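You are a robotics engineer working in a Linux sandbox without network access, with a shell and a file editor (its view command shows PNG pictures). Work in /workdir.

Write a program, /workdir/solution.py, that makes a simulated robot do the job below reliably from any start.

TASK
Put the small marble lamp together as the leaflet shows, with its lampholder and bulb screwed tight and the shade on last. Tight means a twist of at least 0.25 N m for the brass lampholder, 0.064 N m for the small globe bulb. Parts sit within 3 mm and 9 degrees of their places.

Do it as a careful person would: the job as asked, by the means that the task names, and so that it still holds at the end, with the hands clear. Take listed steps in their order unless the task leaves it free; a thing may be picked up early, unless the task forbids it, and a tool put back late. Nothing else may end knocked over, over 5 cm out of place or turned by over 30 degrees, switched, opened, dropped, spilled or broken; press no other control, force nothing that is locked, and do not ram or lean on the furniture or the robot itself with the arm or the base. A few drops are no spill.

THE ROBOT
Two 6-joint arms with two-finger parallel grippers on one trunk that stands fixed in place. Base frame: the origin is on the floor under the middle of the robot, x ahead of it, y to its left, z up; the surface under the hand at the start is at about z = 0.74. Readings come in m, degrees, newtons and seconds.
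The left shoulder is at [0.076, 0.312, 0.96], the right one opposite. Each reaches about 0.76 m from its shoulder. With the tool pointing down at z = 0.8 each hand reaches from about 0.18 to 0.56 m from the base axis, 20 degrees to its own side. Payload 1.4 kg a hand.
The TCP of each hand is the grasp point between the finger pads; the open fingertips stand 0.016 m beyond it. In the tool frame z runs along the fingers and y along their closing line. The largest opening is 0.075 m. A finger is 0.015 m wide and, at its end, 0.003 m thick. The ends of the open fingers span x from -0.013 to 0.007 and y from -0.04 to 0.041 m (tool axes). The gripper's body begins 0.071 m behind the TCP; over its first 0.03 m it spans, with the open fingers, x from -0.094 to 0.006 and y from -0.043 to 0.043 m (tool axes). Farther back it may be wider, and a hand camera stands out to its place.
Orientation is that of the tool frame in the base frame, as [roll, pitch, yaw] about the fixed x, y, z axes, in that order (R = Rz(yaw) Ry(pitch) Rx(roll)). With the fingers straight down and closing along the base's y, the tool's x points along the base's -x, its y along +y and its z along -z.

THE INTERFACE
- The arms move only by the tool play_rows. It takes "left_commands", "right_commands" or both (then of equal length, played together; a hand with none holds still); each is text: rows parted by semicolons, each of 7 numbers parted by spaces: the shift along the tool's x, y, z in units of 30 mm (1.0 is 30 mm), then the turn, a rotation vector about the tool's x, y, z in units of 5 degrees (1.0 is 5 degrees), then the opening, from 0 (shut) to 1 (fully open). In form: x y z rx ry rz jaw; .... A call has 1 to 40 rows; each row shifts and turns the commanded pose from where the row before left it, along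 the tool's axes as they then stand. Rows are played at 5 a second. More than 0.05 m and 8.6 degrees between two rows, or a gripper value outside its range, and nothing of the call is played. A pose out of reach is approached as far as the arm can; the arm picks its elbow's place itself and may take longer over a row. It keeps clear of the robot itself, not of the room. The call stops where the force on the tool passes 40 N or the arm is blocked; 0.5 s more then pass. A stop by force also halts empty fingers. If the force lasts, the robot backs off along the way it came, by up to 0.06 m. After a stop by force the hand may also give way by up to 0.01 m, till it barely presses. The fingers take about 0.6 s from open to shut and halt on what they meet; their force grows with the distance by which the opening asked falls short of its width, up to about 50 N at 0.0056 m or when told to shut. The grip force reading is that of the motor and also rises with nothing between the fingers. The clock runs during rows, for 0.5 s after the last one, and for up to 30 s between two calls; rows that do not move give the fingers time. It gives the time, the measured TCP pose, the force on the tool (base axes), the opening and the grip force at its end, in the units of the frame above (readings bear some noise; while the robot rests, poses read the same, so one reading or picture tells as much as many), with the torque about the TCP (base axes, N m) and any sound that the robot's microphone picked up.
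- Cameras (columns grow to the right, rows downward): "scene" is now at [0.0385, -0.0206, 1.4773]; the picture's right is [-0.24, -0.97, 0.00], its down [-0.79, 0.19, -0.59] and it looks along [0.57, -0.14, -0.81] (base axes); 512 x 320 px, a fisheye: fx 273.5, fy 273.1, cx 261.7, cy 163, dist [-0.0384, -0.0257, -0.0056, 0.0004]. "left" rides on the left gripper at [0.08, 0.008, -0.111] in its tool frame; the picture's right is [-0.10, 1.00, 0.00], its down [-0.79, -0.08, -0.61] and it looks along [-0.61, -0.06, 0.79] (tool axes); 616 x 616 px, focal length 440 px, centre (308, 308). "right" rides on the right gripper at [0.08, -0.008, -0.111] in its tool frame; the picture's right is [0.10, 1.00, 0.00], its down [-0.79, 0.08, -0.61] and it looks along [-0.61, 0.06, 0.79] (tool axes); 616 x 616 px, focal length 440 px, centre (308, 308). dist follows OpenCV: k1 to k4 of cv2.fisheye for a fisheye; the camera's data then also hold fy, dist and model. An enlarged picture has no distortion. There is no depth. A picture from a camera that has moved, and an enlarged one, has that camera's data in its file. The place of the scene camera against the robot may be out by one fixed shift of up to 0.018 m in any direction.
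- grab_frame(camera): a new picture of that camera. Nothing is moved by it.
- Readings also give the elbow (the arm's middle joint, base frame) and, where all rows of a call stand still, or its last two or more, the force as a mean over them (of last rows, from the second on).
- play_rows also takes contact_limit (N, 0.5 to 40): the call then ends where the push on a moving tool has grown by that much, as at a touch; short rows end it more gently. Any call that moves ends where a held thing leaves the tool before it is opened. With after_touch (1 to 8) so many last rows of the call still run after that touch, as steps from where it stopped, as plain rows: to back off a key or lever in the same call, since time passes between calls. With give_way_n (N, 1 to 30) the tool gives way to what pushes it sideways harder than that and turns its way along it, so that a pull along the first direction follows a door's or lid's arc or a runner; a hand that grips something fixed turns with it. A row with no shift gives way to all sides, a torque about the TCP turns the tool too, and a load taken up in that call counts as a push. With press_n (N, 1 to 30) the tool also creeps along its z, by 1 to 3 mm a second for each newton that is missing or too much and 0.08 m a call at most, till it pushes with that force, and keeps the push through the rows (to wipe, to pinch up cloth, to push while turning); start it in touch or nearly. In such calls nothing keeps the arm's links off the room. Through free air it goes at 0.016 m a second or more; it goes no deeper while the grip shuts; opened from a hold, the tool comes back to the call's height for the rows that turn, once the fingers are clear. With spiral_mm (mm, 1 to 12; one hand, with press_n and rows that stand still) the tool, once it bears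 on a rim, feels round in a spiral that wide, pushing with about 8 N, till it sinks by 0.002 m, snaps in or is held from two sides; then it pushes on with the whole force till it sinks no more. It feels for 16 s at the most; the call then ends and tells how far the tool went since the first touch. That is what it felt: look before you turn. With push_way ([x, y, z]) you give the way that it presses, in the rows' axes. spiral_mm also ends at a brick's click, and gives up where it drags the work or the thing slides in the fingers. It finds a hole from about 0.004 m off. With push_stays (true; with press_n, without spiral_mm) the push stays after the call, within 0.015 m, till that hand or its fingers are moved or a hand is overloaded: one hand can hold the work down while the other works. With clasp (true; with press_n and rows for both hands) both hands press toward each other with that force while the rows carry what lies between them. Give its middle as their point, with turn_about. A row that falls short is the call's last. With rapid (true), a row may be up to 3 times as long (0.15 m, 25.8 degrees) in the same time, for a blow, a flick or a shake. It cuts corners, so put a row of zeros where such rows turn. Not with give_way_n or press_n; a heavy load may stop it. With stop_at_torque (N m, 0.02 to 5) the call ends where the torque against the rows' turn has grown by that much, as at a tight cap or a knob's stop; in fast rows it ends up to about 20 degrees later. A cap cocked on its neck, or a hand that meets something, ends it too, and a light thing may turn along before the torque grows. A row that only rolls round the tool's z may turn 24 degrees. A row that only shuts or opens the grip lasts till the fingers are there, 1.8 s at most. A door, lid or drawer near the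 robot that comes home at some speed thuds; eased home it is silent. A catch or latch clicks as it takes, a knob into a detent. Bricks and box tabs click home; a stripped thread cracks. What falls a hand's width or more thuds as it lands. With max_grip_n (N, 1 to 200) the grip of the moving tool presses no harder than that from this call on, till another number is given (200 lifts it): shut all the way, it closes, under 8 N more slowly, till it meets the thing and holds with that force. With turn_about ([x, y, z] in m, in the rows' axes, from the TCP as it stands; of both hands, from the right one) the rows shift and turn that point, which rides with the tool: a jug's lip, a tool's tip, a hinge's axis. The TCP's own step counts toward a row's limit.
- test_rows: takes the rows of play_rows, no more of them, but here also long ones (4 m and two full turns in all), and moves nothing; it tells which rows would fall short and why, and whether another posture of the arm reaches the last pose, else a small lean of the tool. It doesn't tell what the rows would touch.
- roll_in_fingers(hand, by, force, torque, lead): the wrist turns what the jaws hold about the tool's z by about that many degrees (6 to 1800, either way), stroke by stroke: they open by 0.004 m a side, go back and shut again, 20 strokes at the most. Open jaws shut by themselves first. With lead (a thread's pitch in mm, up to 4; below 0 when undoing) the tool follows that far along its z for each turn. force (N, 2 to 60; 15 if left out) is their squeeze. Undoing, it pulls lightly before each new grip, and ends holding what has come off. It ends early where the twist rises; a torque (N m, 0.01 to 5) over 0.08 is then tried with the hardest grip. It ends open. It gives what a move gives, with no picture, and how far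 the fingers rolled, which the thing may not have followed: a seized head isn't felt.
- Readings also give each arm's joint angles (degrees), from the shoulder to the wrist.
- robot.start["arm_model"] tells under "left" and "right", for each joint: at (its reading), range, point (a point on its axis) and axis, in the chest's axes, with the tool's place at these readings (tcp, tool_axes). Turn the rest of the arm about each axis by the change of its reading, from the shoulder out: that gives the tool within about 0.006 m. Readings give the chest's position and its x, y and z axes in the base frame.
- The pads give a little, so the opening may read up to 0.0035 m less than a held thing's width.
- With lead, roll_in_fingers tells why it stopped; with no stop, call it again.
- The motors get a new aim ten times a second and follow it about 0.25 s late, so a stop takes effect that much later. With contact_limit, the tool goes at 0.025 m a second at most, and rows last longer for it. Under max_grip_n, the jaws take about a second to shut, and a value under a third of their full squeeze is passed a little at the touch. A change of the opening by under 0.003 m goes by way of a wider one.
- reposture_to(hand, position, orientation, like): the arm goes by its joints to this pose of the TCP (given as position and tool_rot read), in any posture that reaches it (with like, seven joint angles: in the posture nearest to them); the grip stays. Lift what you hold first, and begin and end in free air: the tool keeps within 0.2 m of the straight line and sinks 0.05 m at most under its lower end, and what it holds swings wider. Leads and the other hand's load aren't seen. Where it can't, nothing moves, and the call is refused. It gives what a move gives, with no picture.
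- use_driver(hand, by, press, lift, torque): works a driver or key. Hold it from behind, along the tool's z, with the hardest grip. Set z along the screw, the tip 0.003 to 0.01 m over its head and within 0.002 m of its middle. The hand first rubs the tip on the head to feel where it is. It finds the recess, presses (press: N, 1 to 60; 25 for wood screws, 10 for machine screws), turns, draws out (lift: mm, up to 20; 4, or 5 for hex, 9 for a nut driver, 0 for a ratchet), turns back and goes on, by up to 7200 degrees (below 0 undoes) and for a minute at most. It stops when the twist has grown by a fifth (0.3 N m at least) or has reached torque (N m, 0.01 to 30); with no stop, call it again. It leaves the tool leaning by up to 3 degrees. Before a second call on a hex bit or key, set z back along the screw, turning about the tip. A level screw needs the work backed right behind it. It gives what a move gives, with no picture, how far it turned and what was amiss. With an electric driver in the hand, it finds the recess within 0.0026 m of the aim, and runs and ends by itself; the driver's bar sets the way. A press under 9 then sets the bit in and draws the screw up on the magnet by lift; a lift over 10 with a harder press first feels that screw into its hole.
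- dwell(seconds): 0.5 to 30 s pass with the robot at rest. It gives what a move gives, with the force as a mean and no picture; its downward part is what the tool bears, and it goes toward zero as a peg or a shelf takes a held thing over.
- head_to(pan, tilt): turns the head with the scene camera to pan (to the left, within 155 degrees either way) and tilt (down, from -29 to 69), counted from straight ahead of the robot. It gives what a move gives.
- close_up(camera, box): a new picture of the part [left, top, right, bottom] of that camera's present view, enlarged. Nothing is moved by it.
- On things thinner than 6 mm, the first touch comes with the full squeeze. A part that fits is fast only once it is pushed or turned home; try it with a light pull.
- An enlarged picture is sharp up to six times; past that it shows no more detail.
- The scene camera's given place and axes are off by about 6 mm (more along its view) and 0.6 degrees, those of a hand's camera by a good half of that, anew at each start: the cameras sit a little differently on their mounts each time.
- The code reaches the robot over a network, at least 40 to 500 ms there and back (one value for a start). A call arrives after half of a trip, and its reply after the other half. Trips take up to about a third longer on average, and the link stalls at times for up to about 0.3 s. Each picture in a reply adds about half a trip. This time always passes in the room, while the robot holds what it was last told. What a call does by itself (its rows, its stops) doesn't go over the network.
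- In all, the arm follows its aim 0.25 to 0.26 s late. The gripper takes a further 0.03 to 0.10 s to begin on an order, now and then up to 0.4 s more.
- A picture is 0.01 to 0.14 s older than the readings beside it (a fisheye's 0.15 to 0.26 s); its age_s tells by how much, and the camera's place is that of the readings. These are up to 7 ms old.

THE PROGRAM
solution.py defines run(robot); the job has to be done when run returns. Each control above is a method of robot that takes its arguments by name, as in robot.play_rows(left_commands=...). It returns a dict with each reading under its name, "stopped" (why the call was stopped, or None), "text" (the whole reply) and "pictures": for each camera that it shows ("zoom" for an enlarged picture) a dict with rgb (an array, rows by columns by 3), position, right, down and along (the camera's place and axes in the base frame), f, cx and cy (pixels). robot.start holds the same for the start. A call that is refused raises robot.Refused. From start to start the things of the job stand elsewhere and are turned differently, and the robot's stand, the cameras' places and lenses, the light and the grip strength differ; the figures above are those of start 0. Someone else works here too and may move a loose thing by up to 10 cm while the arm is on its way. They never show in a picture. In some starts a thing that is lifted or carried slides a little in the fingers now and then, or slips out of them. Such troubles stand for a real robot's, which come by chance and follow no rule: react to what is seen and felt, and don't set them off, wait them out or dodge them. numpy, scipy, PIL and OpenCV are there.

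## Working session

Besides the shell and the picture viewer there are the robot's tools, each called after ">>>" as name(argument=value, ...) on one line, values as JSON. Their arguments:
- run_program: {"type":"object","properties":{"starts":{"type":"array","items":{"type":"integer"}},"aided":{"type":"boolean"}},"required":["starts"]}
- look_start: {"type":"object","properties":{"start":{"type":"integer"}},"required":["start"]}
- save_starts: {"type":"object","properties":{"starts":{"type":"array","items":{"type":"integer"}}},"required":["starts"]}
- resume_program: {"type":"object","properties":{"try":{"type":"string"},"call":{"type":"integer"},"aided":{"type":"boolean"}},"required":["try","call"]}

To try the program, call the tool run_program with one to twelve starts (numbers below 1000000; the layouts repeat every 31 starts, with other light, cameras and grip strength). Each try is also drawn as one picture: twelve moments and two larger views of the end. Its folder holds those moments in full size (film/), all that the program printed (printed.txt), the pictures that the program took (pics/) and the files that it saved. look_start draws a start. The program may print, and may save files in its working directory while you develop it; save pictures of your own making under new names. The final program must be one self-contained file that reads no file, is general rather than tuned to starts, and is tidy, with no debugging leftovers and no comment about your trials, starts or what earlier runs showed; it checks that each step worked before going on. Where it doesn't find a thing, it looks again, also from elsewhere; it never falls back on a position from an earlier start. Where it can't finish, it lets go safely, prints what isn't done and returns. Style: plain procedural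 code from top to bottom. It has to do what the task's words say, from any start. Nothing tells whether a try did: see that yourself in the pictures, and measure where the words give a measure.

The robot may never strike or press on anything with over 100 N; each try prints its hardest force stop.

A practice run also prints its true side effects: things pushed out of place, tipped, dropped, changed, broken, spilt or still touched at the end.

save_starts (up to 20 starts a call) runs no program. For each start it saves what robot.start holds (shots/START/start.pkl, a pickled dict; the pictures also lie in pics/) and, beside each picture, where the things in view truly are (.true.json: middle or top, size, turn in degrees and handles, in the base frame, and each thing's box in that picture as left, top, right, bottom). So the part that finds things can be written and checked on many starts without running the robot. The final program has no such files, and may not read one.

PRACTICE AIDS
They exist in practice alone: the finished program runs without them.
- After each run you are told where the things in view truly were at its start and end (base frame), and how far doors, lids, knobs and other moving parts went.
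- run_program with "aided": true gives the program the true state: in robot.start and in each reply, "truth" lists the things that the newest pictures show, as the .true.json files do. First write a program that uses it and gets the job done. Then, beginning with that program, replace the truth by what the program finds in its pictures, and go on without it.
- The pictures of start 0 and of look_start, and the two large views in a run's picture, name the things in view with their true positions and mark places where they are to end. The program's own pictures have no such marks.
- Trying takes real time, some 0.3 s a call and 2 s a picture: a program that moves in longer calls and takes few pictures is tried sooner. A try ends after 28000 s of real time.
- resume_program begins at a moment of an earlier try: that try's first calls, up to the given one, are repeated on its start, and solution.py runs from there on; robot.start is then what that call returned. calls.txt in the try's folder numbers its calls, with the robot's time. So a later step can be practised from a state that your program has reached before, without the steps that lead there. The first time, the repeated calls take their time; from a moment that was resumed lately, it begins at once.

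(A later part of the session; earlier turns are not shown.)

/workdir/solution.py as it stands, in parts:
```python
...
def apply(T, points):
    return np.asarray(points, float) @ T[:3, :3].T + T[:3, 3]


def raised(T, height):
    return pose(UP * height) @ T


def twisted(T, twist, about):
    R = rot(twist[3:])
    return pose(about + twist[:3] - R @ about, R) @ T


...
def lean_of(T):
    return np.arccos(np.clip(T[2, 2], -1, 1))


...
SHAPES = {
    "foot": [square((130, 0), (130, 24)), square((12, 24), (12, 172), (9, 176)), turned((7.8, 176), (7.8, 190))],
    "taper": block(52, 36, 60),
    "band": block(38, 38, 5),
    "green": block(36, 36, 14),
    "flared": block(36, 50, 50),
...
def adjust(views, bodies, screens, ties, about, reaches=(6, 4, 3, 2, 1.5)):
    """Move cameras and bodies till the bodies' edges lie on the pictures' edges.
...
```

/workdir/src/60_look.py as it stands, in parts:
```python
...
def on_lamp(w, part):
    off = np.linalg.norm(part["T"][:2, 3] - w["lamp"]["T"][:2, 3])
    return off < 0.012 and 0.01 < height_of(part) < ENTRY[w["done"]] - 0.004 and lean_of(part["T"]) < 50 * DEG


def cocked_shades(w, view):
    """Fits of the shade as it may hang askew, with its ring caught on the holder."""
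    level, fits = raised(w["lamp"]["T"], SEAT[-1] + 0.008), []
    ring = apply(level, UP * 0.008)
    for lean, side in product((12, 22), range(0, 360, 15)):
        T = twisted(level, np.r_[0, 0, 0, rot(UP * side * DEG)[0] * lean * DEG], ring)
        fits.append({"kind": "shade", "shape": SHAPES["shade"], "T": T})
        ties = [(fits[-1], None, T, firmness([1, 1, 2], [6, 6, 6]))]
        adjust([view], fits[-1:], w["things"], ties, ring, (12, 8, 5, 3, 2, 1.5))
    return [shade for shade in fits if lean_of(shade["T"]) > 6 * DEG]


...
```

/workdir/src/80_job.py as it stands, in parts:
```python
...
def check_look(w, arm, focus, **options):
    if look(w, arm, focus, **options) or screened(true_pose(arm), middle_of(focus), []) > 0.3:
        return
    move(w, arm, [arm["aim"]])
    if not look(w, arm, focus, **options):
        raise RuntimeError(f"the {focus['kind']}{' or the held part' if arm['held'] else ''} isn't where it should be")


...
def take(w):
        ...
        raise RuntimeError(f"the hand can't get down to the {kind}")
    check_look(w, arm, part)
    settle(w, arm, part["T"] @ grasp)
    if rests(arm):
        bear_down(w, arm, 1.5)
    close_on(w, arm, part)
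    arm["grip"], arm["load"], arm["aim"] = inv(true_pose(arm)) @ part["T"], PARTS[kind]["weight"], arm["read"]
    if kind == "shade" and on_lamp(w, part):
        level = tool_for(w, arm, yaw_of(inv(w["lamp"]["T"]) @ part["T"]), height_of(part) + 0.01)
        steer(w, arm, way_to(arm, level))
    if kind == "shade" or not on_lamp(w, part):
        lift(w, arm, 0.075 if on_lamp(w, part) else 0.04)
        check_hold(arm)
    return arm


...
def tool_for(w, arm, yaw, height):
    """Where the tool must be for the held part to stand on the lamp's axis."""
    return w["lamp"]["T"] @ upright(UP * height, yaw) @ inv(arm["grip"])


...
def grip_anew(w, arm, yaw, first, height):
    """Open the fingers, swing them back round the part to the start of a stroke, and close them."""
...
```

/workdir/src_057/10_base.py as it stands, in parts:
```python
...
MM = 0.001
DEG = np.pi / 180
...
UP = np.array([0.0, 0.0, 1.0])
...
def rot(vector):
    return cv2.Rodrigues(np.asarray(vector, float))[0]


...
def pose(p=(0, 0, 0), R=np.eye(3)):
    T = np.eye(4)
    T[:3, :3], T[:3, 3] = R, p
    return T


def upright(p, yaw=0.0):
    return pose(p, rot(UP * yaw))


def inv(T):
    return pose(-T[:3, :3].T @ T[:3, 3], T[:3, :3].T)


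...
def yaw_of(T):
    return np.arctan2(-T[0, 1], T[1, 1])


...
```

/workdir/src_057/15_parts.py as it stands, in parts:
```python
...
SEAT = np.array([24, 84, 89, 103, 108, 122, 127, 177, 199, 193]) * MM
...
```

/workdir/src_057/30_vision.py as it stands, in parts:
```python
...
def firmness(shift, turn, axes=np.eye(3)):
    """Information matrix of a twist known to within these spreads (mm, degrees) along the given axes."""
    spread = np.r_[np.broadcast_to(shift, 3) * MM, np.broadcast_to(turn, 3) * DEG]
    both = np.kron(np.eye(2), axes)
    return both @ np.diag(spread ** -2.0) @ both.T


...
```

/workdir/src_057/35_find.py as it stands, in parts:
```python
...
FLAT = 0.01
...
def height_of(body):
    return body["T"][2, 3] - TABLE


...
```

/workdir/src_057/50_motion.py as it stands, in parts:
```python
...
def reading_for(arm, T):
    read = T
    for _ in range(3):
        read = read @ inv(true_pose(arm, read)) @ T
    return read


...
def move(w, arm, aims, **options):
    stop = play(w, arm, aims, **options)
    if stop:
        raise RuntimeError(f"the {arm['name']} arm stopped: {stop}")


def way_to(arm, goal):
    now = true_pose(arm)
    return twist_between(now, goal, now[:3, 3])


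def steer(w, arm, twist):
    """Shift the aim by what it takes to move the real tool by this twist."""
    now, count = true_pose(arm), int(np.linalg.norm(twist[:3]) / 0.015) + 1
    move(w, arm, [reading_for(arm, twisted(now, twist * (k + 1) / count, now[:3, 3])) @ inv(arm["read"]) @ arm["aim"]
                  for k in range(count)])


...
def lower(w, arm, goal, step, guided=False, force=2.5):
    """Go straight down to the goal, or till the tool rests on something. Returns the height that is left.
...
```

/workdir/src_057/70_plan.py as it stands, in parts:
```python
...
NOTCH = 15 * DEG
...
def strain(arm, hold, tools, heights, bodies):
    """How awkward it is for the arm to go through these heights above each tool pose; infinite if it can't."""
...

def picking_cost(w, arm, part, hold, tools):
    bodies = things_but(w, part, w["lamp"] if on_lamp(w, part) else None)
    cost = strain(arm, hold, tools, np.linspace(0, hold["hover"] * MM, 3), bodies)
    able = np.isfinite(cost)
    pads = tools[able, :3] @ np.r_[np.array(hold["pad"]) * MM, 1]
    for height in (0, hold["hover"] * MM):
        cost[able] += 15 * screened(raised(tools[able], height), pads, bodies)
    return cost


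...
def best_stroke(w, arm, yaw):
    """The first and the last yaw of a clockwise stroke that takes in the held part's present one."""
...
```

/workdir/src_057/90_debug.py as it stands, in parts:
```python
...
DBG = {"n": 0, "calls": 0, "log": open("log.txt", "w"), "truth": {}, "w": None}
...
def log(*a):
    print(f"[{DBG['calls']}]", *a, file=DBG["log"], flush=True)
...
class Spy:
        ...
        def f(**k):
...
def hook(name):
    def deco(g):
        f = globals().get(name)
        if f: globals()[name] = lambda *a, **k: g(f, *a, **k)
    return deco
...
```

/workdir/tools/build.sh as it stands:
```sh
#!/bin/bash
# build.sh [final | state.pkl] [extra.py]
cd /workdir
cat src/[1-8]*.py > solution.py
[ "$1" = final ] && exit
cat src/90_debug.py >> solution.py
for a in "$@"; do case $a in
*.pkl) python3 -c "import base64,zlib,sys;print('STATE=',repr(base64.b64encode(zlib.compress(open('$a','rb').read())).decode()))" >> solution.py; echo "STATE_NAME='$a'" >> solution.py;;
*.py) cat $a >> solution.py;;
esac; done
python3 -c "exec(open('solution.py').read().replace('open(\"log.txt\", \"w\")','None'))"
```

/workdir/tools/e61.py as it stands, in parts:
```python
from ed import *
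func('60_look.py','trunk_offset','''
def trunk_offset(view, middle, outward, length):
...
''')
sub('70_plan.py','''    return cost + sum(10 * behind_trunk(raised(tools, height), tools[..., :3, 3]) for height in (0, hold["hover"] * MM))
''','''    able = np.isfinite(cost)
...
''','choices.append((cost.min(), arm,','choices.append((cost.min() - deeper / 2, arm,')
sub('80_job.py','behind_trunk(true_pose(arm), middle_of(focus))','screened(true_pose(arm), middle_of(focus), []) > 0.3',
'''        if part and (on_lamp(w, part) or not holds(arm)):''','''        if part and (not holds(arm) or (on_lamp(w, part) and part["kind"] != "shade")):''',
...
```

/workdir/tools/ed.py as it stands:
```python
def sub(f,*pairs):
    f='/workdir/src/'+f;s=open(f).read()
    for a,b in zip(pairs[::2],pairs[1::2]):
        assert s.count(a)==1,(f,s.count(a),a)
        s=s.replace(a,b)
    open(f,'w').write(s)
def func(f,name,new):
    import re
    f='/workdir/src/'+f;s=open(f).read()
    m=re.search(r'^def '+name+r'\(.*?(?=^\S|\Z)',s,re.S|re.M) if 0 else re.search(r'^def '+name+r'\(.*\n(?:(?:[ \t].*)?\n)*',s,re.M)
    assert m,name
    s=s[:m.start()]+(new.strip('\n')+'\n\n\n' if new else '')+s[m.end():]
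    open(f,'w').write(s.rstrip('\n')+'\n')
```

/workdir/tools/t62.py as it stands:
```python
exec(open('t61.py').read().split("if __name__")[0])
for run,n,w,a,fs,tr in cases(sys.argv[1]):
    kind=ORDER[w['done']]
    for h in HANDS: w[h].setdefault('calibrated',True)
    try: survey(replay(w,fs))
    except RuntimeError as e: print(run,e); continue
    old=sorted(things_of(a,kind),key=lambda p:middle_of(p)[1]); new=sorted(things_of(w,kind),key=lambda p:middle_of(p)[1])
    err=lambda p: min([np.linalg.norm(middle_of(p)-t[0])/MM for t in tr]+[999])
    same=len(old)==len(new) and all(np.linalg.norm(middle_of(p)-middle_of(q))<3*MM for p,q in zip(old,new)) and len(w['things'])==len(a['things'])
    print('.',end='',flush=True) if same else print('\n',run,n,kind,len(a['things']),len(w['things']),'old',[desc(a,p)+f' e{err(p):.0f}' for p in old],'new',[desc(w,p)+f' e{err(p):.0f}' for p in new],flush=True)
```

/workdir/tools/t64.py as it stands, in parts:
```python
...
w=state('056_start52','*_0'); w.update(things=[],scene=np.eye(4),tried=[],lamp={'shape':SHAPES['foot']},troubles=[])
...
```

View /workdir/v/a.png

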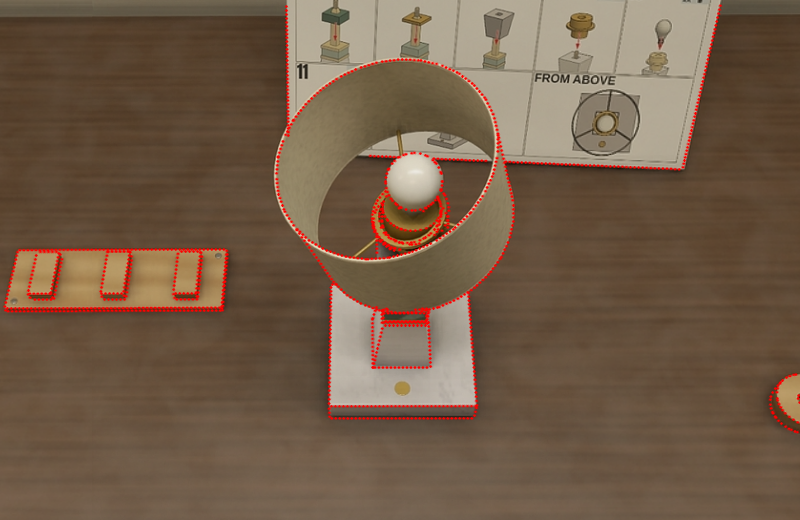

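```bash
cd /workdir/tools; export OMP_NUM_THREADS=1; python3 - <<'EOF'
from ed import *
sub('60_look.py','firmness([1, 1, 2], [6, 6, 6])','firmness([1, 1, 2], [6, 6, FLAT])')
sub('80_job.py',
'''        level = tool_for(w, arm, yaw_of(inv(w["lamp"]["T"]) @ part["T"]), height_of(part) + 0.01)
        steer(w, arm, way_to(arm, level))
''','''        steer(w, arm, way_to(arm, eased_off(w, part) @ inv(arm["grip"])))
''')
sub('70_plan.py',
'''def picking_cost(w, arm, part, hold, tools):
''','''def eased_off(w, shade):
    """The pose of a shade on the lamp once it has been set level and raised off the holder's rim."""
    return w["lamp"]["T"] @ upright(UP * (height_of(shade) + 0.01), yaw_of(inv(w["lamp"]["T"]) @ shade["T"]))


def picking_cost(w, arm, part, hold, tools):
''',
'''    able = np.isfinite(cost)
''','''    if part["kind"] == "shade" and on_lamp(w, part):
        cost += strain(arm, hold, eased_off(w, part) @ inv(part["T"]) @ tools, [0, 0.075], bodies)
    able = np.isfinite(cost)
''')
EOF
python3 t64.py; cd ../src; grep -l -E "shade" x*.py; grep -n -E "done\"\] ?=|SEAT|missing" x*.py | cut -c1-170 | head -20; cat x7.py
```

```text
[ 0.4547 -0.0305  0.835 ]
4.0s [ 0.4483 -0.0199  0.9819] [ -6.  11. 242.] L18 0.48673444209848465 0.19919516470664744 True (0.8062015771865845, 258) 0.771702025841442 True None
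3.9s [ 0.4478 -0.0191  0.9819] [ -7.  11. 242.] L20 -2.7851690180306843 0.1995581218571184 True (0.8039215803146362, 255) 0.7692652043230799 True None
4.1s [ 0.4478 -0.0191  0.9819] [ -7.  11. 242.] L20 -2.782491435339093 0.1995573817080678 True (0.8039215803146362, 255) 0.7683597748208802 True None
0 0.4 left [-85.   3.  62.] roll 0.1 40 [ 1. -1. 10. 17. 10. -2.] 41 17 0.0
45 0.5 left [-61. -59.  63.] roll 0.1 41 [ 1. -0. 10.  5. 19. -2.] 37 15 0.0
90 0.2 right [-73.  40.  64.] roll -0.07 43 [  1.   1.  10. -10.  17.  -2.] 41 17 2.0943951023931953
135 0.3 right [-80. -23.  64.] roll -0.07 37 [  0.   1.  10. -19.   5.  -2.] 36 14 2.0943951023931953
180 0.9 left [-36. -78.  63.] roll 0.07 41 [ -1.   1.  10. -17. -10.  -2.] 62 51 2.0943951023931953
225 1.7 right [ 26. -80.  63.] roll 0.07 35 [ -1.   0.  10.  -5. -19.  -2.] 59 37 4.1887902047863905
270 1.9 left [ 7. 86. 61.] roll -0.1 35 [ -1.  -1.  10.  10. -17.  -2.] 40 24 4.1887902047863905
315 0.9 right [-44.  79.  55.] roll -0.18 44 [-0. -1. 10. 19. -5. -2.] 60 35 0.0
x12.py:38:                while len(w["troubles"]) < 8 and w["done"] == step: attempt(w, assemble)
x12.py:46:def missing(w, kind):
x13.py:28:def missing(w, kind):
x14.py:5:    if part["kind"] == "band" and w["done"] == 3 and not w["tried"] and hold["spare"] == 8:
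x5.py:14:    w["done"] = step = 8
x7.py:11:    pickle.dump(out, open("arm.pkl", "wb")); w["done"] = 10
x9.py:35:def missing(w, kind):

def fit_part(w):
    arm = w["left"]; park(w, w["right"]); out = []
    for p, yaw, sl in (((0.36, 0.12, 0.86), -30, 10), ((0.36, 0.05, 0.86), -110, 50), ((0.30, 0.14, 0.88), 30, 40)):
        travel(w, arm, pose(p, tool_axes(yaw * DEG, sl * DEG)))
        out.append((scene_close_up(w, joints_for("left", true_pose(arm))[1][4], 0.2), true_pose(arm), arm["opening"]))
    for p, yaw, sl in (((0.40, 0.27, 0.88), 0, 10), ((0.40, 0.2, 0.88), -90, 45)):
        travel(w, arm, pose(p, tool_axes(yaw * DEG, sl * DEG)))
        travel(w, w["right"], pose((0.42, -0.03, 1.02), tool_axes(90 * DEG, 62 * DEG)))
        out.append((hand_view(w["right"], hand_picture(w, w["right"])), true_pose(arm), arm["opening"]))
    pickle.dump(out, open("arm.pkl", "wb")); w["done"] = 10
```

```bash
cd /workdir; cat > src/x15.py <<'EOF'

@hook("missing")
def _(f, w, kind):
    return max(f(w, kind), 0)
@hook("fit_part")
def _(f, w):
    if w["done"] == 0: w["done"] = 7
    if w["done"] == 8: w["done"] = 9
    if w["troubles"].count(9) > 3: w["troubles"] += [9] * 12; raise RuntimeError("enough")
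    return f(w)
def screw_in(w, arm, yaw):
    part, seat = arm["held"], SEAT[7]
    check_look(w, arm, w["lamp"], from_head=True)
    height = min(height_of(part), seat + 5.5 * MM)
    first, last = best_stroke(w, arm, yaw)
    for k in range(24):
        if yaw < last + 2 * DEG:
            grip_anew(w, arm, yaw, first, height); yaw = first
        angle = min(yaw - last, NOTCH)
        yaw, height, arm["load"] = yaw - angle, height - 1.25 * MM * angle / (2 * np.pi), -1.0
        move(w, arm, [reading_for(arm, tool_for(w, arm, yaw, height))])
    SEAT[7], SEAT[9] = 0.1812, 0.1972
@hook("slide_on")
def _(f, w, arm, yaw):
    if w["done"] != 9 or DBG.get("forced"): return f(w, arm, yaw)
    DBG["forced"] = 1
    angle = (arm["read"][0, 3] * 1e4) % 6.283
    log("FORCED", angle / DEG)
    arm["grip"] = arm["grip"] @ pose(rot(UP * angle) @ [4 * MM, 0, 0])
    lower(w, arm, tool_for(w, arm, yaw, SEAT[9] + 0.016), 0.012)
    lower(w, arm, tool_for(w, arm, yaw, SEAT[9] + 0.002), 0.004, True, 3)
EOF
tools/build.sh src/x15.py
```

```text
(no output)
```

>>> run_program(starts=[621,623,627,629,631,633,647,403,409,411], aided=true)

```text
start 621: the program ran to its end; ended at 247 s after 161 calls; force stops 0; side effects: none; picture: runs/059_start621/film.png
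truly, at the start (base frame, m): tall marble taper middle [0.423, 0.469, 0.77], turned 144.0 degrees; brass band middle [0.49, 0.365, 0.757], turned -90.0 degrees; brass band middle [0.49, 0.295, 0.757], turned -90.0 degrees; brass band middle [0.49, 0.225, 0.757], turned -90.0 degrees; green marble block middle [0.252, 0.089, 0.747], turned 93.0 degrees; green marble block middle [0.609, 0.276, 0.747], turned -12.0 degrees; flared marble block middle [0.261, -0.001, 0.765], turned 99.0 degrees; small linen lampshade middle [0.612, -0.254, 0.785], turned 98.0 degrees; brass lampholder middle [0.242, -0.243, 0.759], turned -146.0 degrees; small globe bulb middle [0.315, -0.094, 0.772], turned 22.0 degrees; marble lamp foot middle [0.405, 0.02, 0.835], turned -90.0 degrees
truly, at the end (base frame, m): tall marble taper middle [0.423, 0.469, 0.77], turned 144.0 degrees; brass band middle [0.49, 0.365, 0.757], turned -90.0 degrees; brass band middle [0.49, 0.295, 0.757], turned -90.0 degrees; brass band middle [0.49, 0.225, 0.757], turned -90.0 degrees; green marble block middle [0.252, 0.089, 0.747], turned 93.0 degrees; green marble block middle [0.609, 0.276, 0.747], turned -12.0 degrees; flared marble block middle [0.261, -0.001, 0.765], turned 99.0 degrees; small linen lampshade middle [0.403, 0.02, 0.982], turned 153.0 degrees; brass lampholder middle [0.405, 0.02, 0.94], turned -125.0 degrees; small globe bulb middle [0.315, -0.094, 0.772], turned 22.0 degrees
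After 7 of 10 parts: the holder isn't where it should be.
The lamp is put together.

start 623: the program ran to its end; ended at 298 s after 208 calls; force stops 0; side effects: none; picture: runs/059_start623/film.png
truly, at the start (base frame, m): tall marble taper middle [0.47, 0.381, 0.77], turned 87.0 degrees; brass band middle [0.49, 0.265, 0.757], turned -90.0 degrees; brass band middle [0.49, 0.195, 0.757], turned -90.0 degrees; brass band middle [0.49, 0.125, 0.757], turned -90.0 degrees; green marble block middle [0.533, 0.001, 0.747], turned 178.0 degrees; green marble block middle [0.32, 0.282, 0.747], turned -22.0 degrees; flared marble block middle [0.276, -0.105, 0.765], turned 40.0 degrees; small linen lampshade middle [0.465, -0.344, 0.785], turned -112.0 degrees; brass lampholder middle [0.265, -0.368, 0.759], turned 21.0 degrees; small globe bulb middle [0.253, -0.45, 0.772], turned 62.0 degrees; marble lamp foot middle [0.405, -0.08, 0.835], turned -90.0 degrees; leaflet middle [0.699, -0.165, 0.873], turned -90.0 degrees
truly, at the end (base frame, m): tall marble taper middle [0.47, 0.381, 0.77], turned 87.0 degrees; brass band middle [0.49, 0.265, 0.757], turned -90.0 degrees; brass band middle [0.49, 0.195, 0.757], turned -90.0 degrees; brass band middle [0.49, 0.125, 0.757], turned -90.0 degrees; green marble block middle [0.533, 0.001, 0.747], turned 178.0 degrees; green marble block middle [0.32, 0.282, 0.747], turned -22.0 degrees; flared marble block middle [0.276, -0.105, 0.765], turned 40.0 degrees; small linen lampshade middle [0.404, -0.079, 0.981], turned 31.0 degrees; brass lampholder middle [0.405, -0.08, 0.939], turned -157.0 degrees; small globe bulb middle [0.253, -0.45, 0.772], turned 62.0 degrees; model shelf middle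 [0.355, 0.905, 0.757], turned 0.0 degrees
After 9 of 10 parts: the shade isn't where it should be.
The lamp is put together.

start 627: the program ran to its end; ended at 219 s after 149 calls; force stops 0; side effects: none; picture: runs/059_start627/film.png
truly, at the start (base frame, m): tall marble taper middle [0.346, 0.366, 0.77], turned 23.0 degrees; brass band middle [0.54, 0.365, 0.757], turned -90.0 degrees; brass band middle [0.54, 0.295, 0.757], turned -90.0 degrees; brass band middle [0.54, 0.225, 0.757], turned -90.0 degrees; green marble block middle [0.399, 0.21, 0.747], turned 102.0 degrees; green marble block middle [0.45, 0.346, 0.747], turned 168.0 degrees; flared marble block middle [0.326, 0.17, 0.765], turned -46.0 degrees; small linen lampshade middle [0.476, -0.218, 0.785], turned 93.0 degrees; brass lampholder middle [0.331, -0.05, 0.759], turned -4.0 degrees; small globe bulb middle [0.314, -0.17, 0.772], turned -56.0 degrees; marble lamp foot middle [0.455, 0.02, 0.835], turned -90.0 degrees
truly, at the end (base frame, m): tall marble taper middle [0.346, 0.366, 0.77], turned 23.0 degrees; brass band middle [0.54, 0.365, 0.757], turned -90.0 degrees; brass band middle [0.54, 0.295, 0.757], turned -90.0 degrees; brass band middle [0.54, 0.225, 0.757], turned -90.0 degrees; green marble block middle [0.399, 0.21, 0.747], turned 102.0 degrees; green marble block middle [0.45, 0.346, 0.747], turned 168.0 degrees; flared marble block middle [0.326, 0.17, 0.765], turned -46.0 degrees; small linen lampshade middle [0.453, 0.019, 0.982], turned 153.0 degrees; brass lampholder middle [0.455, 0.02, 0.94], turned 49.0 degrees; small globe bulb middle [0.314, -0.17, 0.772], turned -56.0 degrees
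The lamp is put together.

start 629: the program ran to its end; ended at 291 s after 195 calls; force stops 0; side effects: none; picture: runs/059_start629/film.png
truly, at the start (base frame, m): tall marble taper middle [0.345, 0.124, 0.77], turned -117.0 degrees; brass band middle [0.54, 0.315, 0.757], turned -90.0 degrees; brass band middle [0.54, 0.245, 0.757], turned -90.0 degrees; brass band middle [0.54, 0.175, 0.757], turned -90.0 degrees; green marble block middle [0.455, 0.266, 0.747], turned -163.0 degrees; green marble block middle [0.395, 0.402, 0.747], turned -165.0 degrees; flared marble block middle [0.342, 0.034, 0.765], turned 6.0 degrees; small linen lampshade middle [0.588, -0.354, 0.785], turned -151.0 degrees; brass lampholder middle [0.319, -0.074, 0.759], turned -84.0 degrees; small globe bulb middle [0.343, -0.29, 0.772], turned -163.0 degrees; marble lamp foot middle [0.455, -0.03, 0.835], turned -90.0 degrees
truly, at the end (base frame, m): tall marble taper middle [0.345, 0.124, 0.77], turned -117.0 degrees; brass band middle [0.54, 0.315, 0.757], turned -90.0 degrees; brass band middle [0.54, 0.245, 0.757], turned -90.0 degrees; brass band middle [0.54, 0.175, 0.757], turned -90.0 degrees; green marble block middle [0.455, 0.266, 0.747], turned -163.0 degrees; green marble block middle [0.395, 0.402, 0.747], turned -165.0 degrees; flared marble block middle [0.342, 0.034, 0.765], turned 6.0 degrees; small linen lampshade middle [0.454, -0.031, 0.981], turned -90.0 degrees; brass lampholder middle [0.455, -0.03, 0.939], turned -111.0 degrees; small globe bulb middle [0.343, -0.29, 0.772], turned -163.0 degrees
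After 9 of 10 parts: the shade doesn't sit right.
The lamp is put together.

start 631: the program ran to its end; ended at 218 s after 144 calls; force stops 0; side effects: none; picture: runs/059_start631/film.png
truly, at the start (base frame, m): tall marble taper middle [0.278, -0.011, 0.77], turned -151.0 degrees; brass band middle [0.49, 0.265, 0.757], turned -90.0 degrees; brass band middle [0.49, 0.195, 0.757], turned -90.0 degrees; brass band middle [0.49, 0.125, 0.757], turned -90.0 degrees; green marble block middle [0.517, 0.012, 0.747], turned -166.0 degrees; green marble block middle [0.247, 0.143, 0.747], turned 159.0 degrees; flared marble block middle [0.364, 0.058, 0.765], turned -8.0 degrees; small linen lampshade middle [0.531, -0.497, 0.785], turned 91.0 degrees; brass lampholder middle [0.255, -0.219, 0.759], turned -101.0 degrees; small globe bulb middle [0.496, -0.212, 0.772], turned -25.0 degrees; marble lamp foot middle [0.405, -0.08, 0.835], turned -90.0 degrees
truly, at the end (base frame, m): tall marble taper middle [0.278, -0.011, 0.77], turned -151.0 degrees; brass band middle [0.49, 0.265, 0.757], turned -90.0 degrees; brass band middle [0.49, 0.195, 0.757], turned -90.0 degrees; brass band middle [0.49, 0.125, 0.757], turned -90.0 degrees; green marble block middle [0.517, 0.012, 0.747], turned -166.0 degrees; green marble block middle [0.247, 0.143, 0.747], turned 159.0 degrees; flared marble block middle [0.364, 0.058, 0.765], turned -8.0 degrees; small linen lampshade middle [0.403, -0.081, 0.981], turned 150.0 degrees; brass lampholder middle [0.405, -0.08, 0.939], turned -101.0 degrees; small globe bulb middle [0.496, -0.212, 0.772], turned -25.0 degrees; model shelf middle [0.355, 0.905, 0.757], turned 0.0 degrees
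The lamp is put together.

start 633: the program ran to its end; ended at 278 s after 212 calls; force stops 0; side effects: none; picture: runs/059_start633/film.png
truly, at the start (base frame, m): tall marble taper middle [0.609, -0.007, 0.77], turned -150.0 degrees; brass band middle [0.54, 0.315, 0.757], turned -90.0 degrees; brass band middle [0.54, 0.245, 0.757], turned -90.0 degrees; brass band middle [0.54, 0.175, 0.757], turned -90.0 degrees; green marble block middle [0.284, 0.158, 0.747], turned -2.0 degrees; green marble block middle [0.357, 0.354, 0.747], turned 179.0 degrees; flared marble block middle [0.413, -0.268, 0.765], turned -94.0 degrees; small linen lampshade middle [0.549, -0.297, 0.785], turned -86.0 degrees; brass lampholder middle [0.314, 0.047, 0.759], turned -127.0 degrees; small globe bulb middle [0.556, -0.171, 0.772], turned 69.0 degrees
truly, at the end (base frame, m): tall marble taper middle [0.609, -0.007, 0.77], turned -150.0 degrees; brass band middle [0.54, 0.315, 0.757], turned -90.0 degrees; brass band middle [0.54, 0.245, 0.757], turned -90.0 degrees; brass band middle [0.54, 0.175, 0.757], turned -90.0 degrees; green marble block middle [0.284, 0.158, 0.747], turned -2.0 degrees; green marble block middle [0.357, 0.354, 0.747], turned 179.0 degrees; flared marble block middle [0.413, -0.268, 0.765], turned -94.0 degrees; small linen lampshade middle [0.454, -0.03, 0.982], turned 30.0 degrees; brass lampholder middle [0.455, -0.03, 0.94], turned -92.0 degrees; small globe bulb middle [0.556, -0.171, 0.772], turned 69.0 degrees
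After 9 of 10 parts: the shade doesn't sit right.
The lamp is put together.

start 647: the program ran to its end; ended at 516 s after 285 calls; force stops 0; side effects: none; picture: runs/059_start647/film.png
truly, at the start (base frame, m): tall marble taper middle [0.411, 0.329, 0.77], turned 7.0 degrees; brass band middle [0.54, 0.315, 0.757], turned -90.0 degrees; brass band middle [0.54, 0.245, 0.757], turned -90.0 degrees; brass band middle [0.54, 0.175, 0.757], turned -90.0 degrees; green marble block middle [0.634, 0.226, 0.747], turned -140.0 degrees; green marble block middle [0.426, 0.238, 0.747], turned 49.0 degrees; flared marble block middle [0.342, -0.24, 0.765], turned -73.0 degrees; small linen lampshade middle [0.593, -0.344, 0.785], turned -152.0 degrees; brass lampholder middle [0.584, -0.176, 0.759], turned 37.0 degrees; small globe bulb middle [0.331, -0.332, 0.772], turned -79.0 degrees; marble lamp foot middle [0.455, -0.03, 0.835], turned -90.0 degrees
truly, at the end (base frame, m): tall marble taper middle [0.411, 0.329, 0.77], turned 7.0 degrees; brass band middle [0.54, 0.315, 0.757], turned -90.0 degrees; brass band middle [0.54, 0.245, 0.757], turned -90.0 degrees; brass band middle [0.54, 0.175, 0.757], turned -90.0 degrees; green marble block middle [0.634, 0.226, 0.747], turned -140.0 degrees; green marble block middle [0.426, 0.238, 0.747], turned 49.0 degrees; flared marble block middle [0.342, -0.24, 0.765], turned -73.0 degrees; small linen lampshade middle [0.464, -0.034, 0.92], turned -105.0 degrees; brass lampholder middle [0.455, -0.03, 0.94], turned 159.0 degrees; small globe bulb middle [0.331, -0.332, 0.772], turned -79.0 degrees
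After 9 of 10 parts: the shade isn't where it should be.
After 9 of 10 parts: the shade isn't where it should be.
After 9 of 10 parts: the shade isn't in sight.
After 9 of 10 parts: the shade isn't in sight.
After 9 of 10 parts: enough.
Not fitted: shade.

start 403: the program ran to its end; ended at 274 s after 217 calls; force stops 0; side effects: none; picture: runs/059_start403/film.png
truly, at the start (base frame, m): tall marble taper middle [0.612, 0.143, 0.77], turned 130.0 degrees; brass band middle [0.54, 0.315, 0.757], turned -90.0 degrees; brass band middle [0.54, 0.245, 0.757], turned -90.0 degrees; brass band middle [0.54, 0.175, 0.757], turned -90.0 degrees; green marble block middle [0.684, 0.233, 0.747], turned 110.0 degrees; green marble block middle [0.332, 0.318, 0.747], turned -158.0 degrees; flared marble block middle [0.301, -0.144, 0.765], turned -124.0 degrees; small linen lampshade middle [0.532, -0.312, 0.785], turned -80.0 degrees; brass lampholder middle [0.553, -0.156, 0.759], turned 78.0 degrees; small globe bulb middle [0.351, -0.49, 0.772], turned 176.0 degrees
truly, at the end (base frame, m): tall marble taper middle [0.612, 0.143, 0.77], turned 130.0 degrees; brass band middle [0.54, 0.315, 0.757], turned -90.0 degrees; brass band middle [0.54, 0.245, 0.757], turned -90.0 degrees; brass band middle [0.54, 0.175, 0.757], turned -90.0 degrees; green marble block middle [0.684, 0.233, 0.747], turned 110.0 degrees; green marble block middle [0.332, 0.318, 0.747], turned -158.0 degrees; flared marble block middle [0.301, -0.144, 0.765], turned -124.0 degrees; small linen lampshade middle [0.455, -0.029, 0.982], turned 30.0 degrees; brass lampholder middle [0.455, -0.03, 0.94], turned -168.0 degrees; small globe bulb middle [0.351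, -0.49, 0.772], turned 176.0 degrees
After 9 of 10 parts: the shade isn't where it should be.
The lamp is put together.

start 409: the program ran to its end; ended at 280 s after 206 calls; force stops 0; side effects: none; picture: runs/059_start409/film.png
truly, at the start (base frame, m): tall marble taper middle [0.312, 0.083, 0.77], turned -75.0 degrees; brass band middle [0.49, 0.215, 0.757], turned -90.0 degrees; brass band middle [0.49, 0.145, 0.757], turned -90.0 degrees; brass band middle [0.49, 0.075, 0.757], turned -90.0 degrees; green marble block middle [0.241, -0.13, 0.747], turned -14.0 degrees; green marble block middle [0.346, 0.297, 0.747], turned -91.0 degrees; flared marble block middle [0.285, -0.299, 0.765], turned -1.0 degrees; small linen lampshade middle [0.528, -0.433, 0.785], turned -56.0 degrees; brass lampholder middle [0.474, -0.249, 0.759], turned -109.0 degrees; small globe bulb middle [0.357, -0.376, 0.772], turned -104.0 degrees; marble lamp foot middle [0.405, -0.13, 0.835], turned -90.0 degrees; leaflet middle [0.701, -0.098, 0.873], turned -88.0 degrees
truly, at the end (base frame, m): tall marble taper middle [0.312, 0.083, 0.77], turned -75.0 degrees; brass band middle [0.49, 0.215, 0.757], turned -90.0 degrees; brass band middle [0.49, 0.145, 0.757], turned -90.0 degrees; brass band middle [0.49, 0.075, 0.757], turned -90.0 degrees; green marble block middle [0.241, -0.13, 0.747], turned -14.0 degrees; green marble block middle [0.346, 0.297, 0.747], turned -91.0 degrees; flared marble block middle [0.285, -0.299, 0.765], turned -1.0 degrees; small linen lampshade middle [0.406, -0.131, 0.982], turned 27.0 degrees; brass lampholder middle [0.405, -0.13, 0.94], turned 22.0 degrees; small globe bulb middle [0.357, -0.376,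 0.772], turned -104.0 degrees; model shelf middle [0.355, 0.855, 0.757], turned 0.0 degrees
After 9 of 10 parts: the shade isn't where it should be.
After 9 of 10 parts: the shade doesn't sit right.
The lamp is put together.

start 411: the program ran to its end; ended at 450 s after 245 calls; force stops 0; side effects: none; picture: runs/059_start411/film.png
truly, at the start (base frame, m): tall marble taper middle [0.329, 0.054, 0.77], turned -63.0 degrees; brass band middle [0.54, 0.315, 0.757], turned -90.0 degrees; brass band middle [0.54, 0.245, 0.757], turned -90.0 degrees; brass band middle [0.54, 0.175, 0.757], turned -90.0 degrees; green marble block middle [0.45, 0.119, 0.747], turned -141.0 degrees; green marble block middle [0.317, 0.16, 0.747], turned 4.0 degrees; flared marble block middle [0.489, -0.159, 0.765], turned 68.0 degrees; small linen lampshade middle [0.474, -0.317, 0.785], turned 40.0 degrees; brass lampholder middle [0.314, -0.201, 0.759], turned 89.0 degrees; small globe bulb middle [0.286, -0.413, 0.772], turned 170.0 degrees; marble lamp foot middle [0.455, -0.03, 0.835], turned -90.0 degrees
truly, at the end (base frame, m): tall marble taper middle [0.329, 0.054, 0.77], turned -63.0 degrees; brass band middle [0.54, 0.315, 0.757], turned -90.0 degrees; brass band middle [0.54, 0.245, 0.757], turned -90.0 degrees; brass band middle [0.54, 0.175, 0.757], turned -90.0 degrees; green marble block middle [0.45, 0.119, 0.747], turned -141.0 degrees; green marble block middle [0.317, 0.16, 0.747], turned 4.0 degrees; flared marble block middle [0.489, -0.159, 0.765], turned 68.0 degrees; small linen lampshade middle [0.294, -0.196, 0.815], turned -54.0 degrees; brass lampholder middle [0.455, -0.03, 0.94], turned -109.0 degrees; small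 globe bulb middle [0.286, -0.413, 0.772], turned 170.0 degrees
After 9 of 10 parts: the shade isn't where it should be.
After 9 of 10 parts: the shade isn't in sight.
After 9 of 10 parts: the shade isn't in sight.
After 9 of 10 parts: the shade isn't in sight.
After 9 of 10 parts: enough.
Not fitted: shade.
```

```bash
cd /workdir; for s in 623 629 633 403 409 647 411; do echo "== $s"; sed -n '/FORCED/,$p' runs/059_start$s/log.txt | grep -E "TROUBLE|   shade \[|look .* shade |!!" | sed -E "s/cpu [0-9.]+ //; s/tool \[[^]]*\] //; s/ z \[[^]]*\]//; s/ +/ /g; s/\['assemble', 'fit_part', //; s/focus \[[^]]*\] //" | cut -c1-170 | head -9; done; sed -n '/FORCED/,$p' runs/059_start647/log.txt | grep -E " Tz |look" | sed -E 's/ +/ /g; s/T \[[^]]*\] Tz [^ ]+//' | cut -c1-140 | sed -n 14,34p
```

```text
== 623
[135] look right shade False [('shade', '0.09/172', '0.17/211')] TRUE [0.396, -0.06, 0.988] yaw 32.0 tilt 24 diff [ 7.4 -21.6 -5.8]
[138] look right shade False [('shade', '0.11/174', '0.16/212')] TRUE [0.396, -0.06, 0.988] yaw 32.0 tilt 24 diff [ 7.4 -21.6 -5.8]
[138] TROUBLE the shade isn't where it should be 'leave', 'check_look']
[151] shade [405.3 -80.4 945.8] yaw 0.8 lean 24.5 0.00 TRUE [0.396, -0.06, 0.988] yaw 32.0 tilt 24 diff [ 1.6 -3.3 -1.3]
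[154] look left shade True [('shade', '0.90/140')] TRUE [0.396, -0.06, 0.988] yaw 32.0 tilt 24 diff [ 1.5 -2.7 1.1]
[160] look left shade True [('shade', '0.90/161')] TRUE [0.396, -0.06, 0.988] yaw 32.0 tilt 24 diff [ 1.6 -2.9 0.8]
[205] look left shade True [('shade', '0.97/176', '0.81/119')] TRUE [0.404, -0.079, 0.981] yaw 31.0 tilt 0 diff [-0.6 -2.6 0.9]
== 629
[141] look right shade True [('shade', '0.52/172', '0.84/209')] TRUE [0.455, -0.031, 0.982] yaw -82.0 tilt 0 diff [-1.1 -0.4 0.2]
[143] TROUBLE the shade doesn't sit right ['assemble', 'fit_part']
[152] shade [453.9 -31.3 937.2] yaw 9.0 lean 0.1 0.46 TRUE [0.455, -0.031, 0.981] yaw -82.0 tilt 0 diff [-1.1 -0.4 1.2]
[155] look right shade True [('shade', '0.92/136')] TRUE [0.455, -0.031, 0.981] yaw -82.0 tilt 0 diff [-1.1 1.8 -1.1]
[160] look right shade True [('shade', '0.90/169')] TRUE [0.455, -0.031, 0.981] yaw -82.0 tilt 0 diff [-0.9 1. -0.4]
[193] look right shade True [('shade', '0.94/171', '0.91/161')] TRUE [0.454, -0.031, 0.981] yaw -90.0 tilt 0 diff [-0.6 0.2 0.5]
== 633
[152] look right shade True [('shade', '0.91/170', '0.85/215')] TRUE [0.455, -0.03, 0.982] yaw 17.0 tilt 0 diff [-0.3 -0.6 -1.1]
[155] TROUBLE the shade doesn't sit right ['assemble', 'fit_part']
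[164] shade [454.6 -30.6 935.9] yaw 107.2 lean 0.2 0.83 TRUE [0.455, -0.03, 0.982] yaw 17.0 tilt 0 diff [-0.3 -0.6 -1.1]
[167] look right shade True [('shade', '0.94/139')] TRUE [0.455, -0.03, 0.982] yaw 17.0 tilt 0 diff [-0.2 0.9 -1. ]
[172] look right shade True [('shade', '0.93/173')] TRUE [0.455, -0.03, 0.982] yaw 17.0 tilt 0 diff [-0.1 0.9 -0.7]
[209] look right shade True [('shade', '0.88/171', '0.84/204')] TRUE [0.454, -0.03, 0.982] yaw 30.0 tilt 0 diff [ 0.1 -0.3 -0. ]
== 403
[143] look right shade False [('shade', '0.13/162', '0.16/202')] TRUE [0.451, -0.014, 0.989] yaw 32.0 tilt 21 diff [ 3.3 -13.7 -6.8]
[146] look right shade False [('shade', '0.14/157', '0.17/202')] TRUE [0.451, -0.014, 0.989] yaw 32.0 tilt 21 diff [ 3.3 -13.7 -6.8]
[146] TROUBLE the shade isn't where it should be 'leave', 'check_look']
[159] shade [454.2 -28.2 948.2] yaw 3.5 lean 21.0 0.00 TRUE [0.451, -0.014, 0.989] yaw 32.0 tilt 21 diff [-1.5 1.2 1.2]
[162] look left shade True [('shade', '0.89/123')] TRUE [0.451, -0.014, 0.989] yaw 32.0 tilt 21 diff [-1.2 0.1 1.2]
[167] look left shade True [('shade', '0.93/176')] TRUE [0.451, -0.014, 0.989] yaw 32.0 tilt 21 diff [-1.1 -0.6 0.5]
[214] look left shade True [('shade', '0.92/178', '0.93/164')] TRUE [0.455, -0.029, 0.982] yaw 30.0 tilt 0 diff [-1.1 1.7 0.4]
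== 409
[147] look right shade True [('shade', '0.85/156', '0.50/195')] TRUE [0.405, -0.131, 0.982] yaw 48.0 tilt 0 diff [-0.5 0.5 3.1]
[149] TROUBLE the shade doesn't sit right ['assemble', 'fit_part']
[158] shade [ 404.6 -130.5 940.1] yaw 137.7 lean 0.2 0.85 TRUE [0.405, -0.131, 0.982] yaw 48.0 tilt 0 diff [-0.5 0.5 3.1]
[161] look left shade True [('shade', '0.96/136')] TRUE [0.405, -0.131, 0.982] yaw 48.0 tilt 0 diff [-0.3 -0.3 3.1]
[166] look left shade True [('shade', '0.94/128')] TRUE [0.405, -0.131, 0.982] yaw 48.0 tilt 0 diff [-0.3 -0.3 2.2]
[203] look left shade True [('shade', '0.96/174', '0.92/139')] TRUE [0.406, -0.131, 0.982] yaw 27.0 tilt 0 diff [-1.6 -0.5 2.8]
== 647
[135] !! play_rows None heard: thud
[137] look right shade False [('shade', '0.10/167', '0.07/149')] TRUE [0.258, 0.026, 0.808] yaw -124.0 tilt 156 diff [194.8 -58.8 174.2]
[140] look right shade False [('shade', '0.10/167', '0.08/149')] TRUE [0.262, 0.035, 0.785] yaw -111.0 tilt 180 diff [190.8 -67.8 197.2]
[140] TROUBLE the shade isn't where it should be 'leave', 'check_look']
[159] look right shade True [('shade', '0.92/152')] TRUE [0.262, 0.035, 0.785] yaw -111.0 tilt 180 diff [ 1.7 6.2 -0.1]
[164] look left shade True [('shade', '0.94/147')] TRUE [0.262, 0.035, 0.785] yaw -111.0 tilt 180 diff [-2.1 1.4 0.4]
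[166] look left shade True [('shade', '0.96/148')] TRUE [0.262, 0.035, 0.785] yaw -111.0 tilt 180 diff [-1.4 -0.5 0.2]
[171] look left shade True [('shade', '0.81/130')] TRUE [0.262, 0.035, 0.785] yaw -111.0 tilt 180 diff [-2. -1.3 0.2]
[209] look left shade False [('shade', '0.14/156', '0.25/279')] TRUE [0.464, -0.034, 0.92] yaw -105.0 tilt 159 diff [-11.2 1.2 62.2]
== 411
[145] look right shade False [('shade', '0.05/169', '0.15/170')] TRUE [0.406, -0.02, 0.983] yaw 152.0 tilt 66 diff [47.5 -9.9 -0.8]
[148] look right shade False [('shade', '0.04/168', '0.14/166')] TRUE [0.406, -0.02, 0.983] yaw 152.0 tilt 66 diff [47.5 -9.9 -0.8]
[148] TROUBLE the shade isn't where it should be 'leave', 'check_look']
[172] TROUBLE the shade isn't in sight 'take']
[196] TROUBLE the shade isn't in sight 'take']
[234] TROUBLE the shade isn't in sight 'take']
[245] TROUBLE enough ['assemble']
[138] r t203 n1 true [ 378.7 -11. 1064.9] yaw 70.7 lag [-0.5 -0.1 2.2 0.2 -0. -0.1] F [-0.3 -0.2 0.6]  o 25.3 g 0.0 
[140] look right shade False cpu 0.5 [('shade', '0.10/167', '0.08/149')] tool [ 0. -0. 0. 0. 0. 0.] focus [ 0. 0. -0. 0.] TRUE [0.262, 0.035
[140] TROUBLE the shade isn't where it should be ['assemble', 'fit_part', 'leave', 'check_look']
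[141] r t212 n40 true [ 168.9 -558.5 979.9] yaw -49.8 lag [-0.2 1.5 -0.3 -0. -0.1 0.2] F [ 0. 0.4 -0.2]  o 25.3 g 0.0 
[142] r t214 n4 true [ 169. -559.3 979.1] yaw -50.0 lag [-0.1 0.7 -1. 0.3 0. 0. ] F [-0.1 -0.1 -0.5]  o 25.3 g 0.0 
[143] r t215 n4 true [ 167.8 -560.2 980.6] yaw -50.0 lag [-1.3 -0.2 0.3 -0.4 0. -0. ] F [-0.6 -0.1 0. ]  o 25.3 g 0.0 
[152] l t227 n34 true [251.2 218.9 970.4] yaw -94.8 lag [ 1.2 -1.2 0.4 -0.1 -0.2 0.2] F [ 0.1 -0.5 0.5]  o 75.0 g 0.1 
[154] l t232 n17 true [499.1 218.5 967.7] yaw -70.3 lag [-0.5 -1.7 -1.7 -1.8 -7.5 -0.5] F [-0.1 -0.5 -0.4]  o 75.0 g 0.1 
[156] l t239 n30 true [171.3 561. 979.5] yaw 49.6 lag [ 1.3 0.9 -0.5 -0.1 0. -0.4] F [ 0.5 0.3 -0.3]  o 75.0 g 0.1 
[158] r t249 n42 true [330.8 9. 879.8] yaw 59.9 lag [ 2.1 -0. 3.4 0.1 -0.2 -0.1] F [-0.5 -1.7 1.8]  o 25.3 g 0.1 
[159] look right shade True cpu 0.2 [('shade', '0.92/152')] tool [-2. -2. -1.7 -0.3 0.7 0.1] focus [ 0.8 -1.8 -0.1 0.5] TRUE [0.262, 0.035, 
[162] r t267 n42 true [ 171.7 -560. 980.4] yaw -49.8 lag [ 1. -0.6 -0.1 -0.1 -0.2 0.1] F [ 0.2 -0.1 -0.2]  o 25.3 g 0.0 
[163] l t276 n39 true [331.5 59.7 876.4] yaw -67.4 lag [0.3 0.4 0.3 0.2 0.1 0.1] F [-0.2 0.6 0.3]  o 25.2 g 0.0 
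[164] look left shade True cpu 0.1 [('shade', '0.94/147')] tool [ 1.3 -0.4 -0.1 0.1 -0.1 0.2] focus [-0.6 0.7 0.1 -0.4] TRUE [0.262, 0.035, 
[166] look left shade True cpu 0.1 [('shade', '0.96/148')] tool [ 0. 0.1 0.1 0. 0. -0. ] focus [ 0.2 -0.2 0. 0. ] TRUE [0.262, 0.035, 0.785]
[167] l t285 n2 true [331.7 58.7 862.4] yaw -67.1 lag [ 1. 0.2 1.5 -0.1 -0.1 -0. ] F [0.1 1.3 0.8]  o 25.2 g 0.2 
[168] l t286 n1 true [329.7 58.8 850.1] yaw -67.1 lag [-0.6 0.1 1.1 0. 0. -0.1] F [-0.9 0.8 0.9]  o 25.2 g 0.0 
[169] l t287 n1 true [331.2 58.2 838.4] yaw -67.0 lag [ 0.2 -0.6 1.4 -0.1 -0.2 -0.1] F [-0.4 0. 0.4]  o 25.2 g 0.0 
[170] l t288 n1 true [330.2 59.2 826. ] yaw -67.0 lag [-0.6 -0. 0.7 -0. -0.1 -0.1] F [-0.7 0.4 0.6]  o 25.2 g 0.0 
[171] look left shade True cpu 0.1 [('shade', '0.81/130')] tool [-2.5 2.5 -1.8 -0.4 -0.2 -0.1] focus [-0.6 -0.8 0. 0.2] TRUE [0.262, 0.035, 
[172] l t289 n1 true [330.2 58.6 823.3] yaw -67.0 lag [-0.7 0.2 -0.3 0.1 0.2 -0.3] F [0.1 0.8 0.1]  o 25.2 g 0.1 
```

```bash
cd /workdir/tools; export OMP_NUM_THREADS=1; python3 - <<'EOF'
from ed import *
func('60_look.py','cocked_shades','''
def cocked_shades(w, view):
    """Fits of the shade as it may hang askew, with its ring caught on the holder."""
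    fits = []
    for lean, side in product(np.array([12, 22, 32]) * DEG, np.arange(0, 360, 15) * DEG):
        level = raised(w["lamp"]["T"], SEAT[-1] + 0.0235 * np.sin(lean))
        ring = apply(level, UP * 0.008)
        T = twisted(level, np.r_[0, 0, 0, rot(UP * side)[0] * lean], ring)
        fits.append({"kind": "shade", "shape": SHAPES["shade"], "T": T})
        ties = [(fits[-1], None, T, firmness([1, 1, 2], [6, 6, FLAT]))]
        adjust([view], fits[-1:], w["things"], ties, ring, (12, 8, 5, 3, 2, 1.5))
    return [shade for shade in fits if lean_of(shade["T"]) > 6 * DEG]
''')
EOF
python3 t62.py "059_start623,059_start403,041_start103,050_start26" > /tmp/a1.txt 2>&1 & python3 t64.py | head -4; wait; cut -c1-220 /tmp/a1.txt; echo; cd ..; tools/build.sh final; awk 'length>120' solution.py; grep -c -E "DBG|pickle|hook|[^_]open\(" solution.py; python3 -c "import solution; print('imports')"; cp solution.py solution_060.py; cp -r src src_060
```

```text
[ 0.4547 -0.0305  0.835 ]
4.2s [ 0.4471 -0.0192  0.9825] [ -8.  11. 242.] L20 0.9873095270553649 0.20006339885359248 True (0.8045112490653992, 266) 0.786699635606455 True None
4.1s [ 0.4474 -0.0196  0.9823] [ -7.  11. 242.] L19 1.7252292042861623 0.19981438810376473 True (0.8089887499809265, 267) 0.7887729399064412 True None
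4.1s [ 0.4481 -0.0191  0.9815] [ -7.  11. 242.] L20 -0.1217943683673191 0.19921504843393256 True (0.8192307949066162, 260) 0.7680871515539891 True None

 041_start103 202 band 11 11 old ['[ 73. 213.  18.] L0 e4', '[ 85. 276.  18.] L0 e12'] new ['[ 70. 224.  18.] L0 e12', '[ 85. 276.  18.] L0 e12']
...
 059_start403 146 shade 13 13 old ['[ -5.  15. 250.] L21 e2'] new ['[ -1.  14. 245.] L20 e4']
.

0
imports
```

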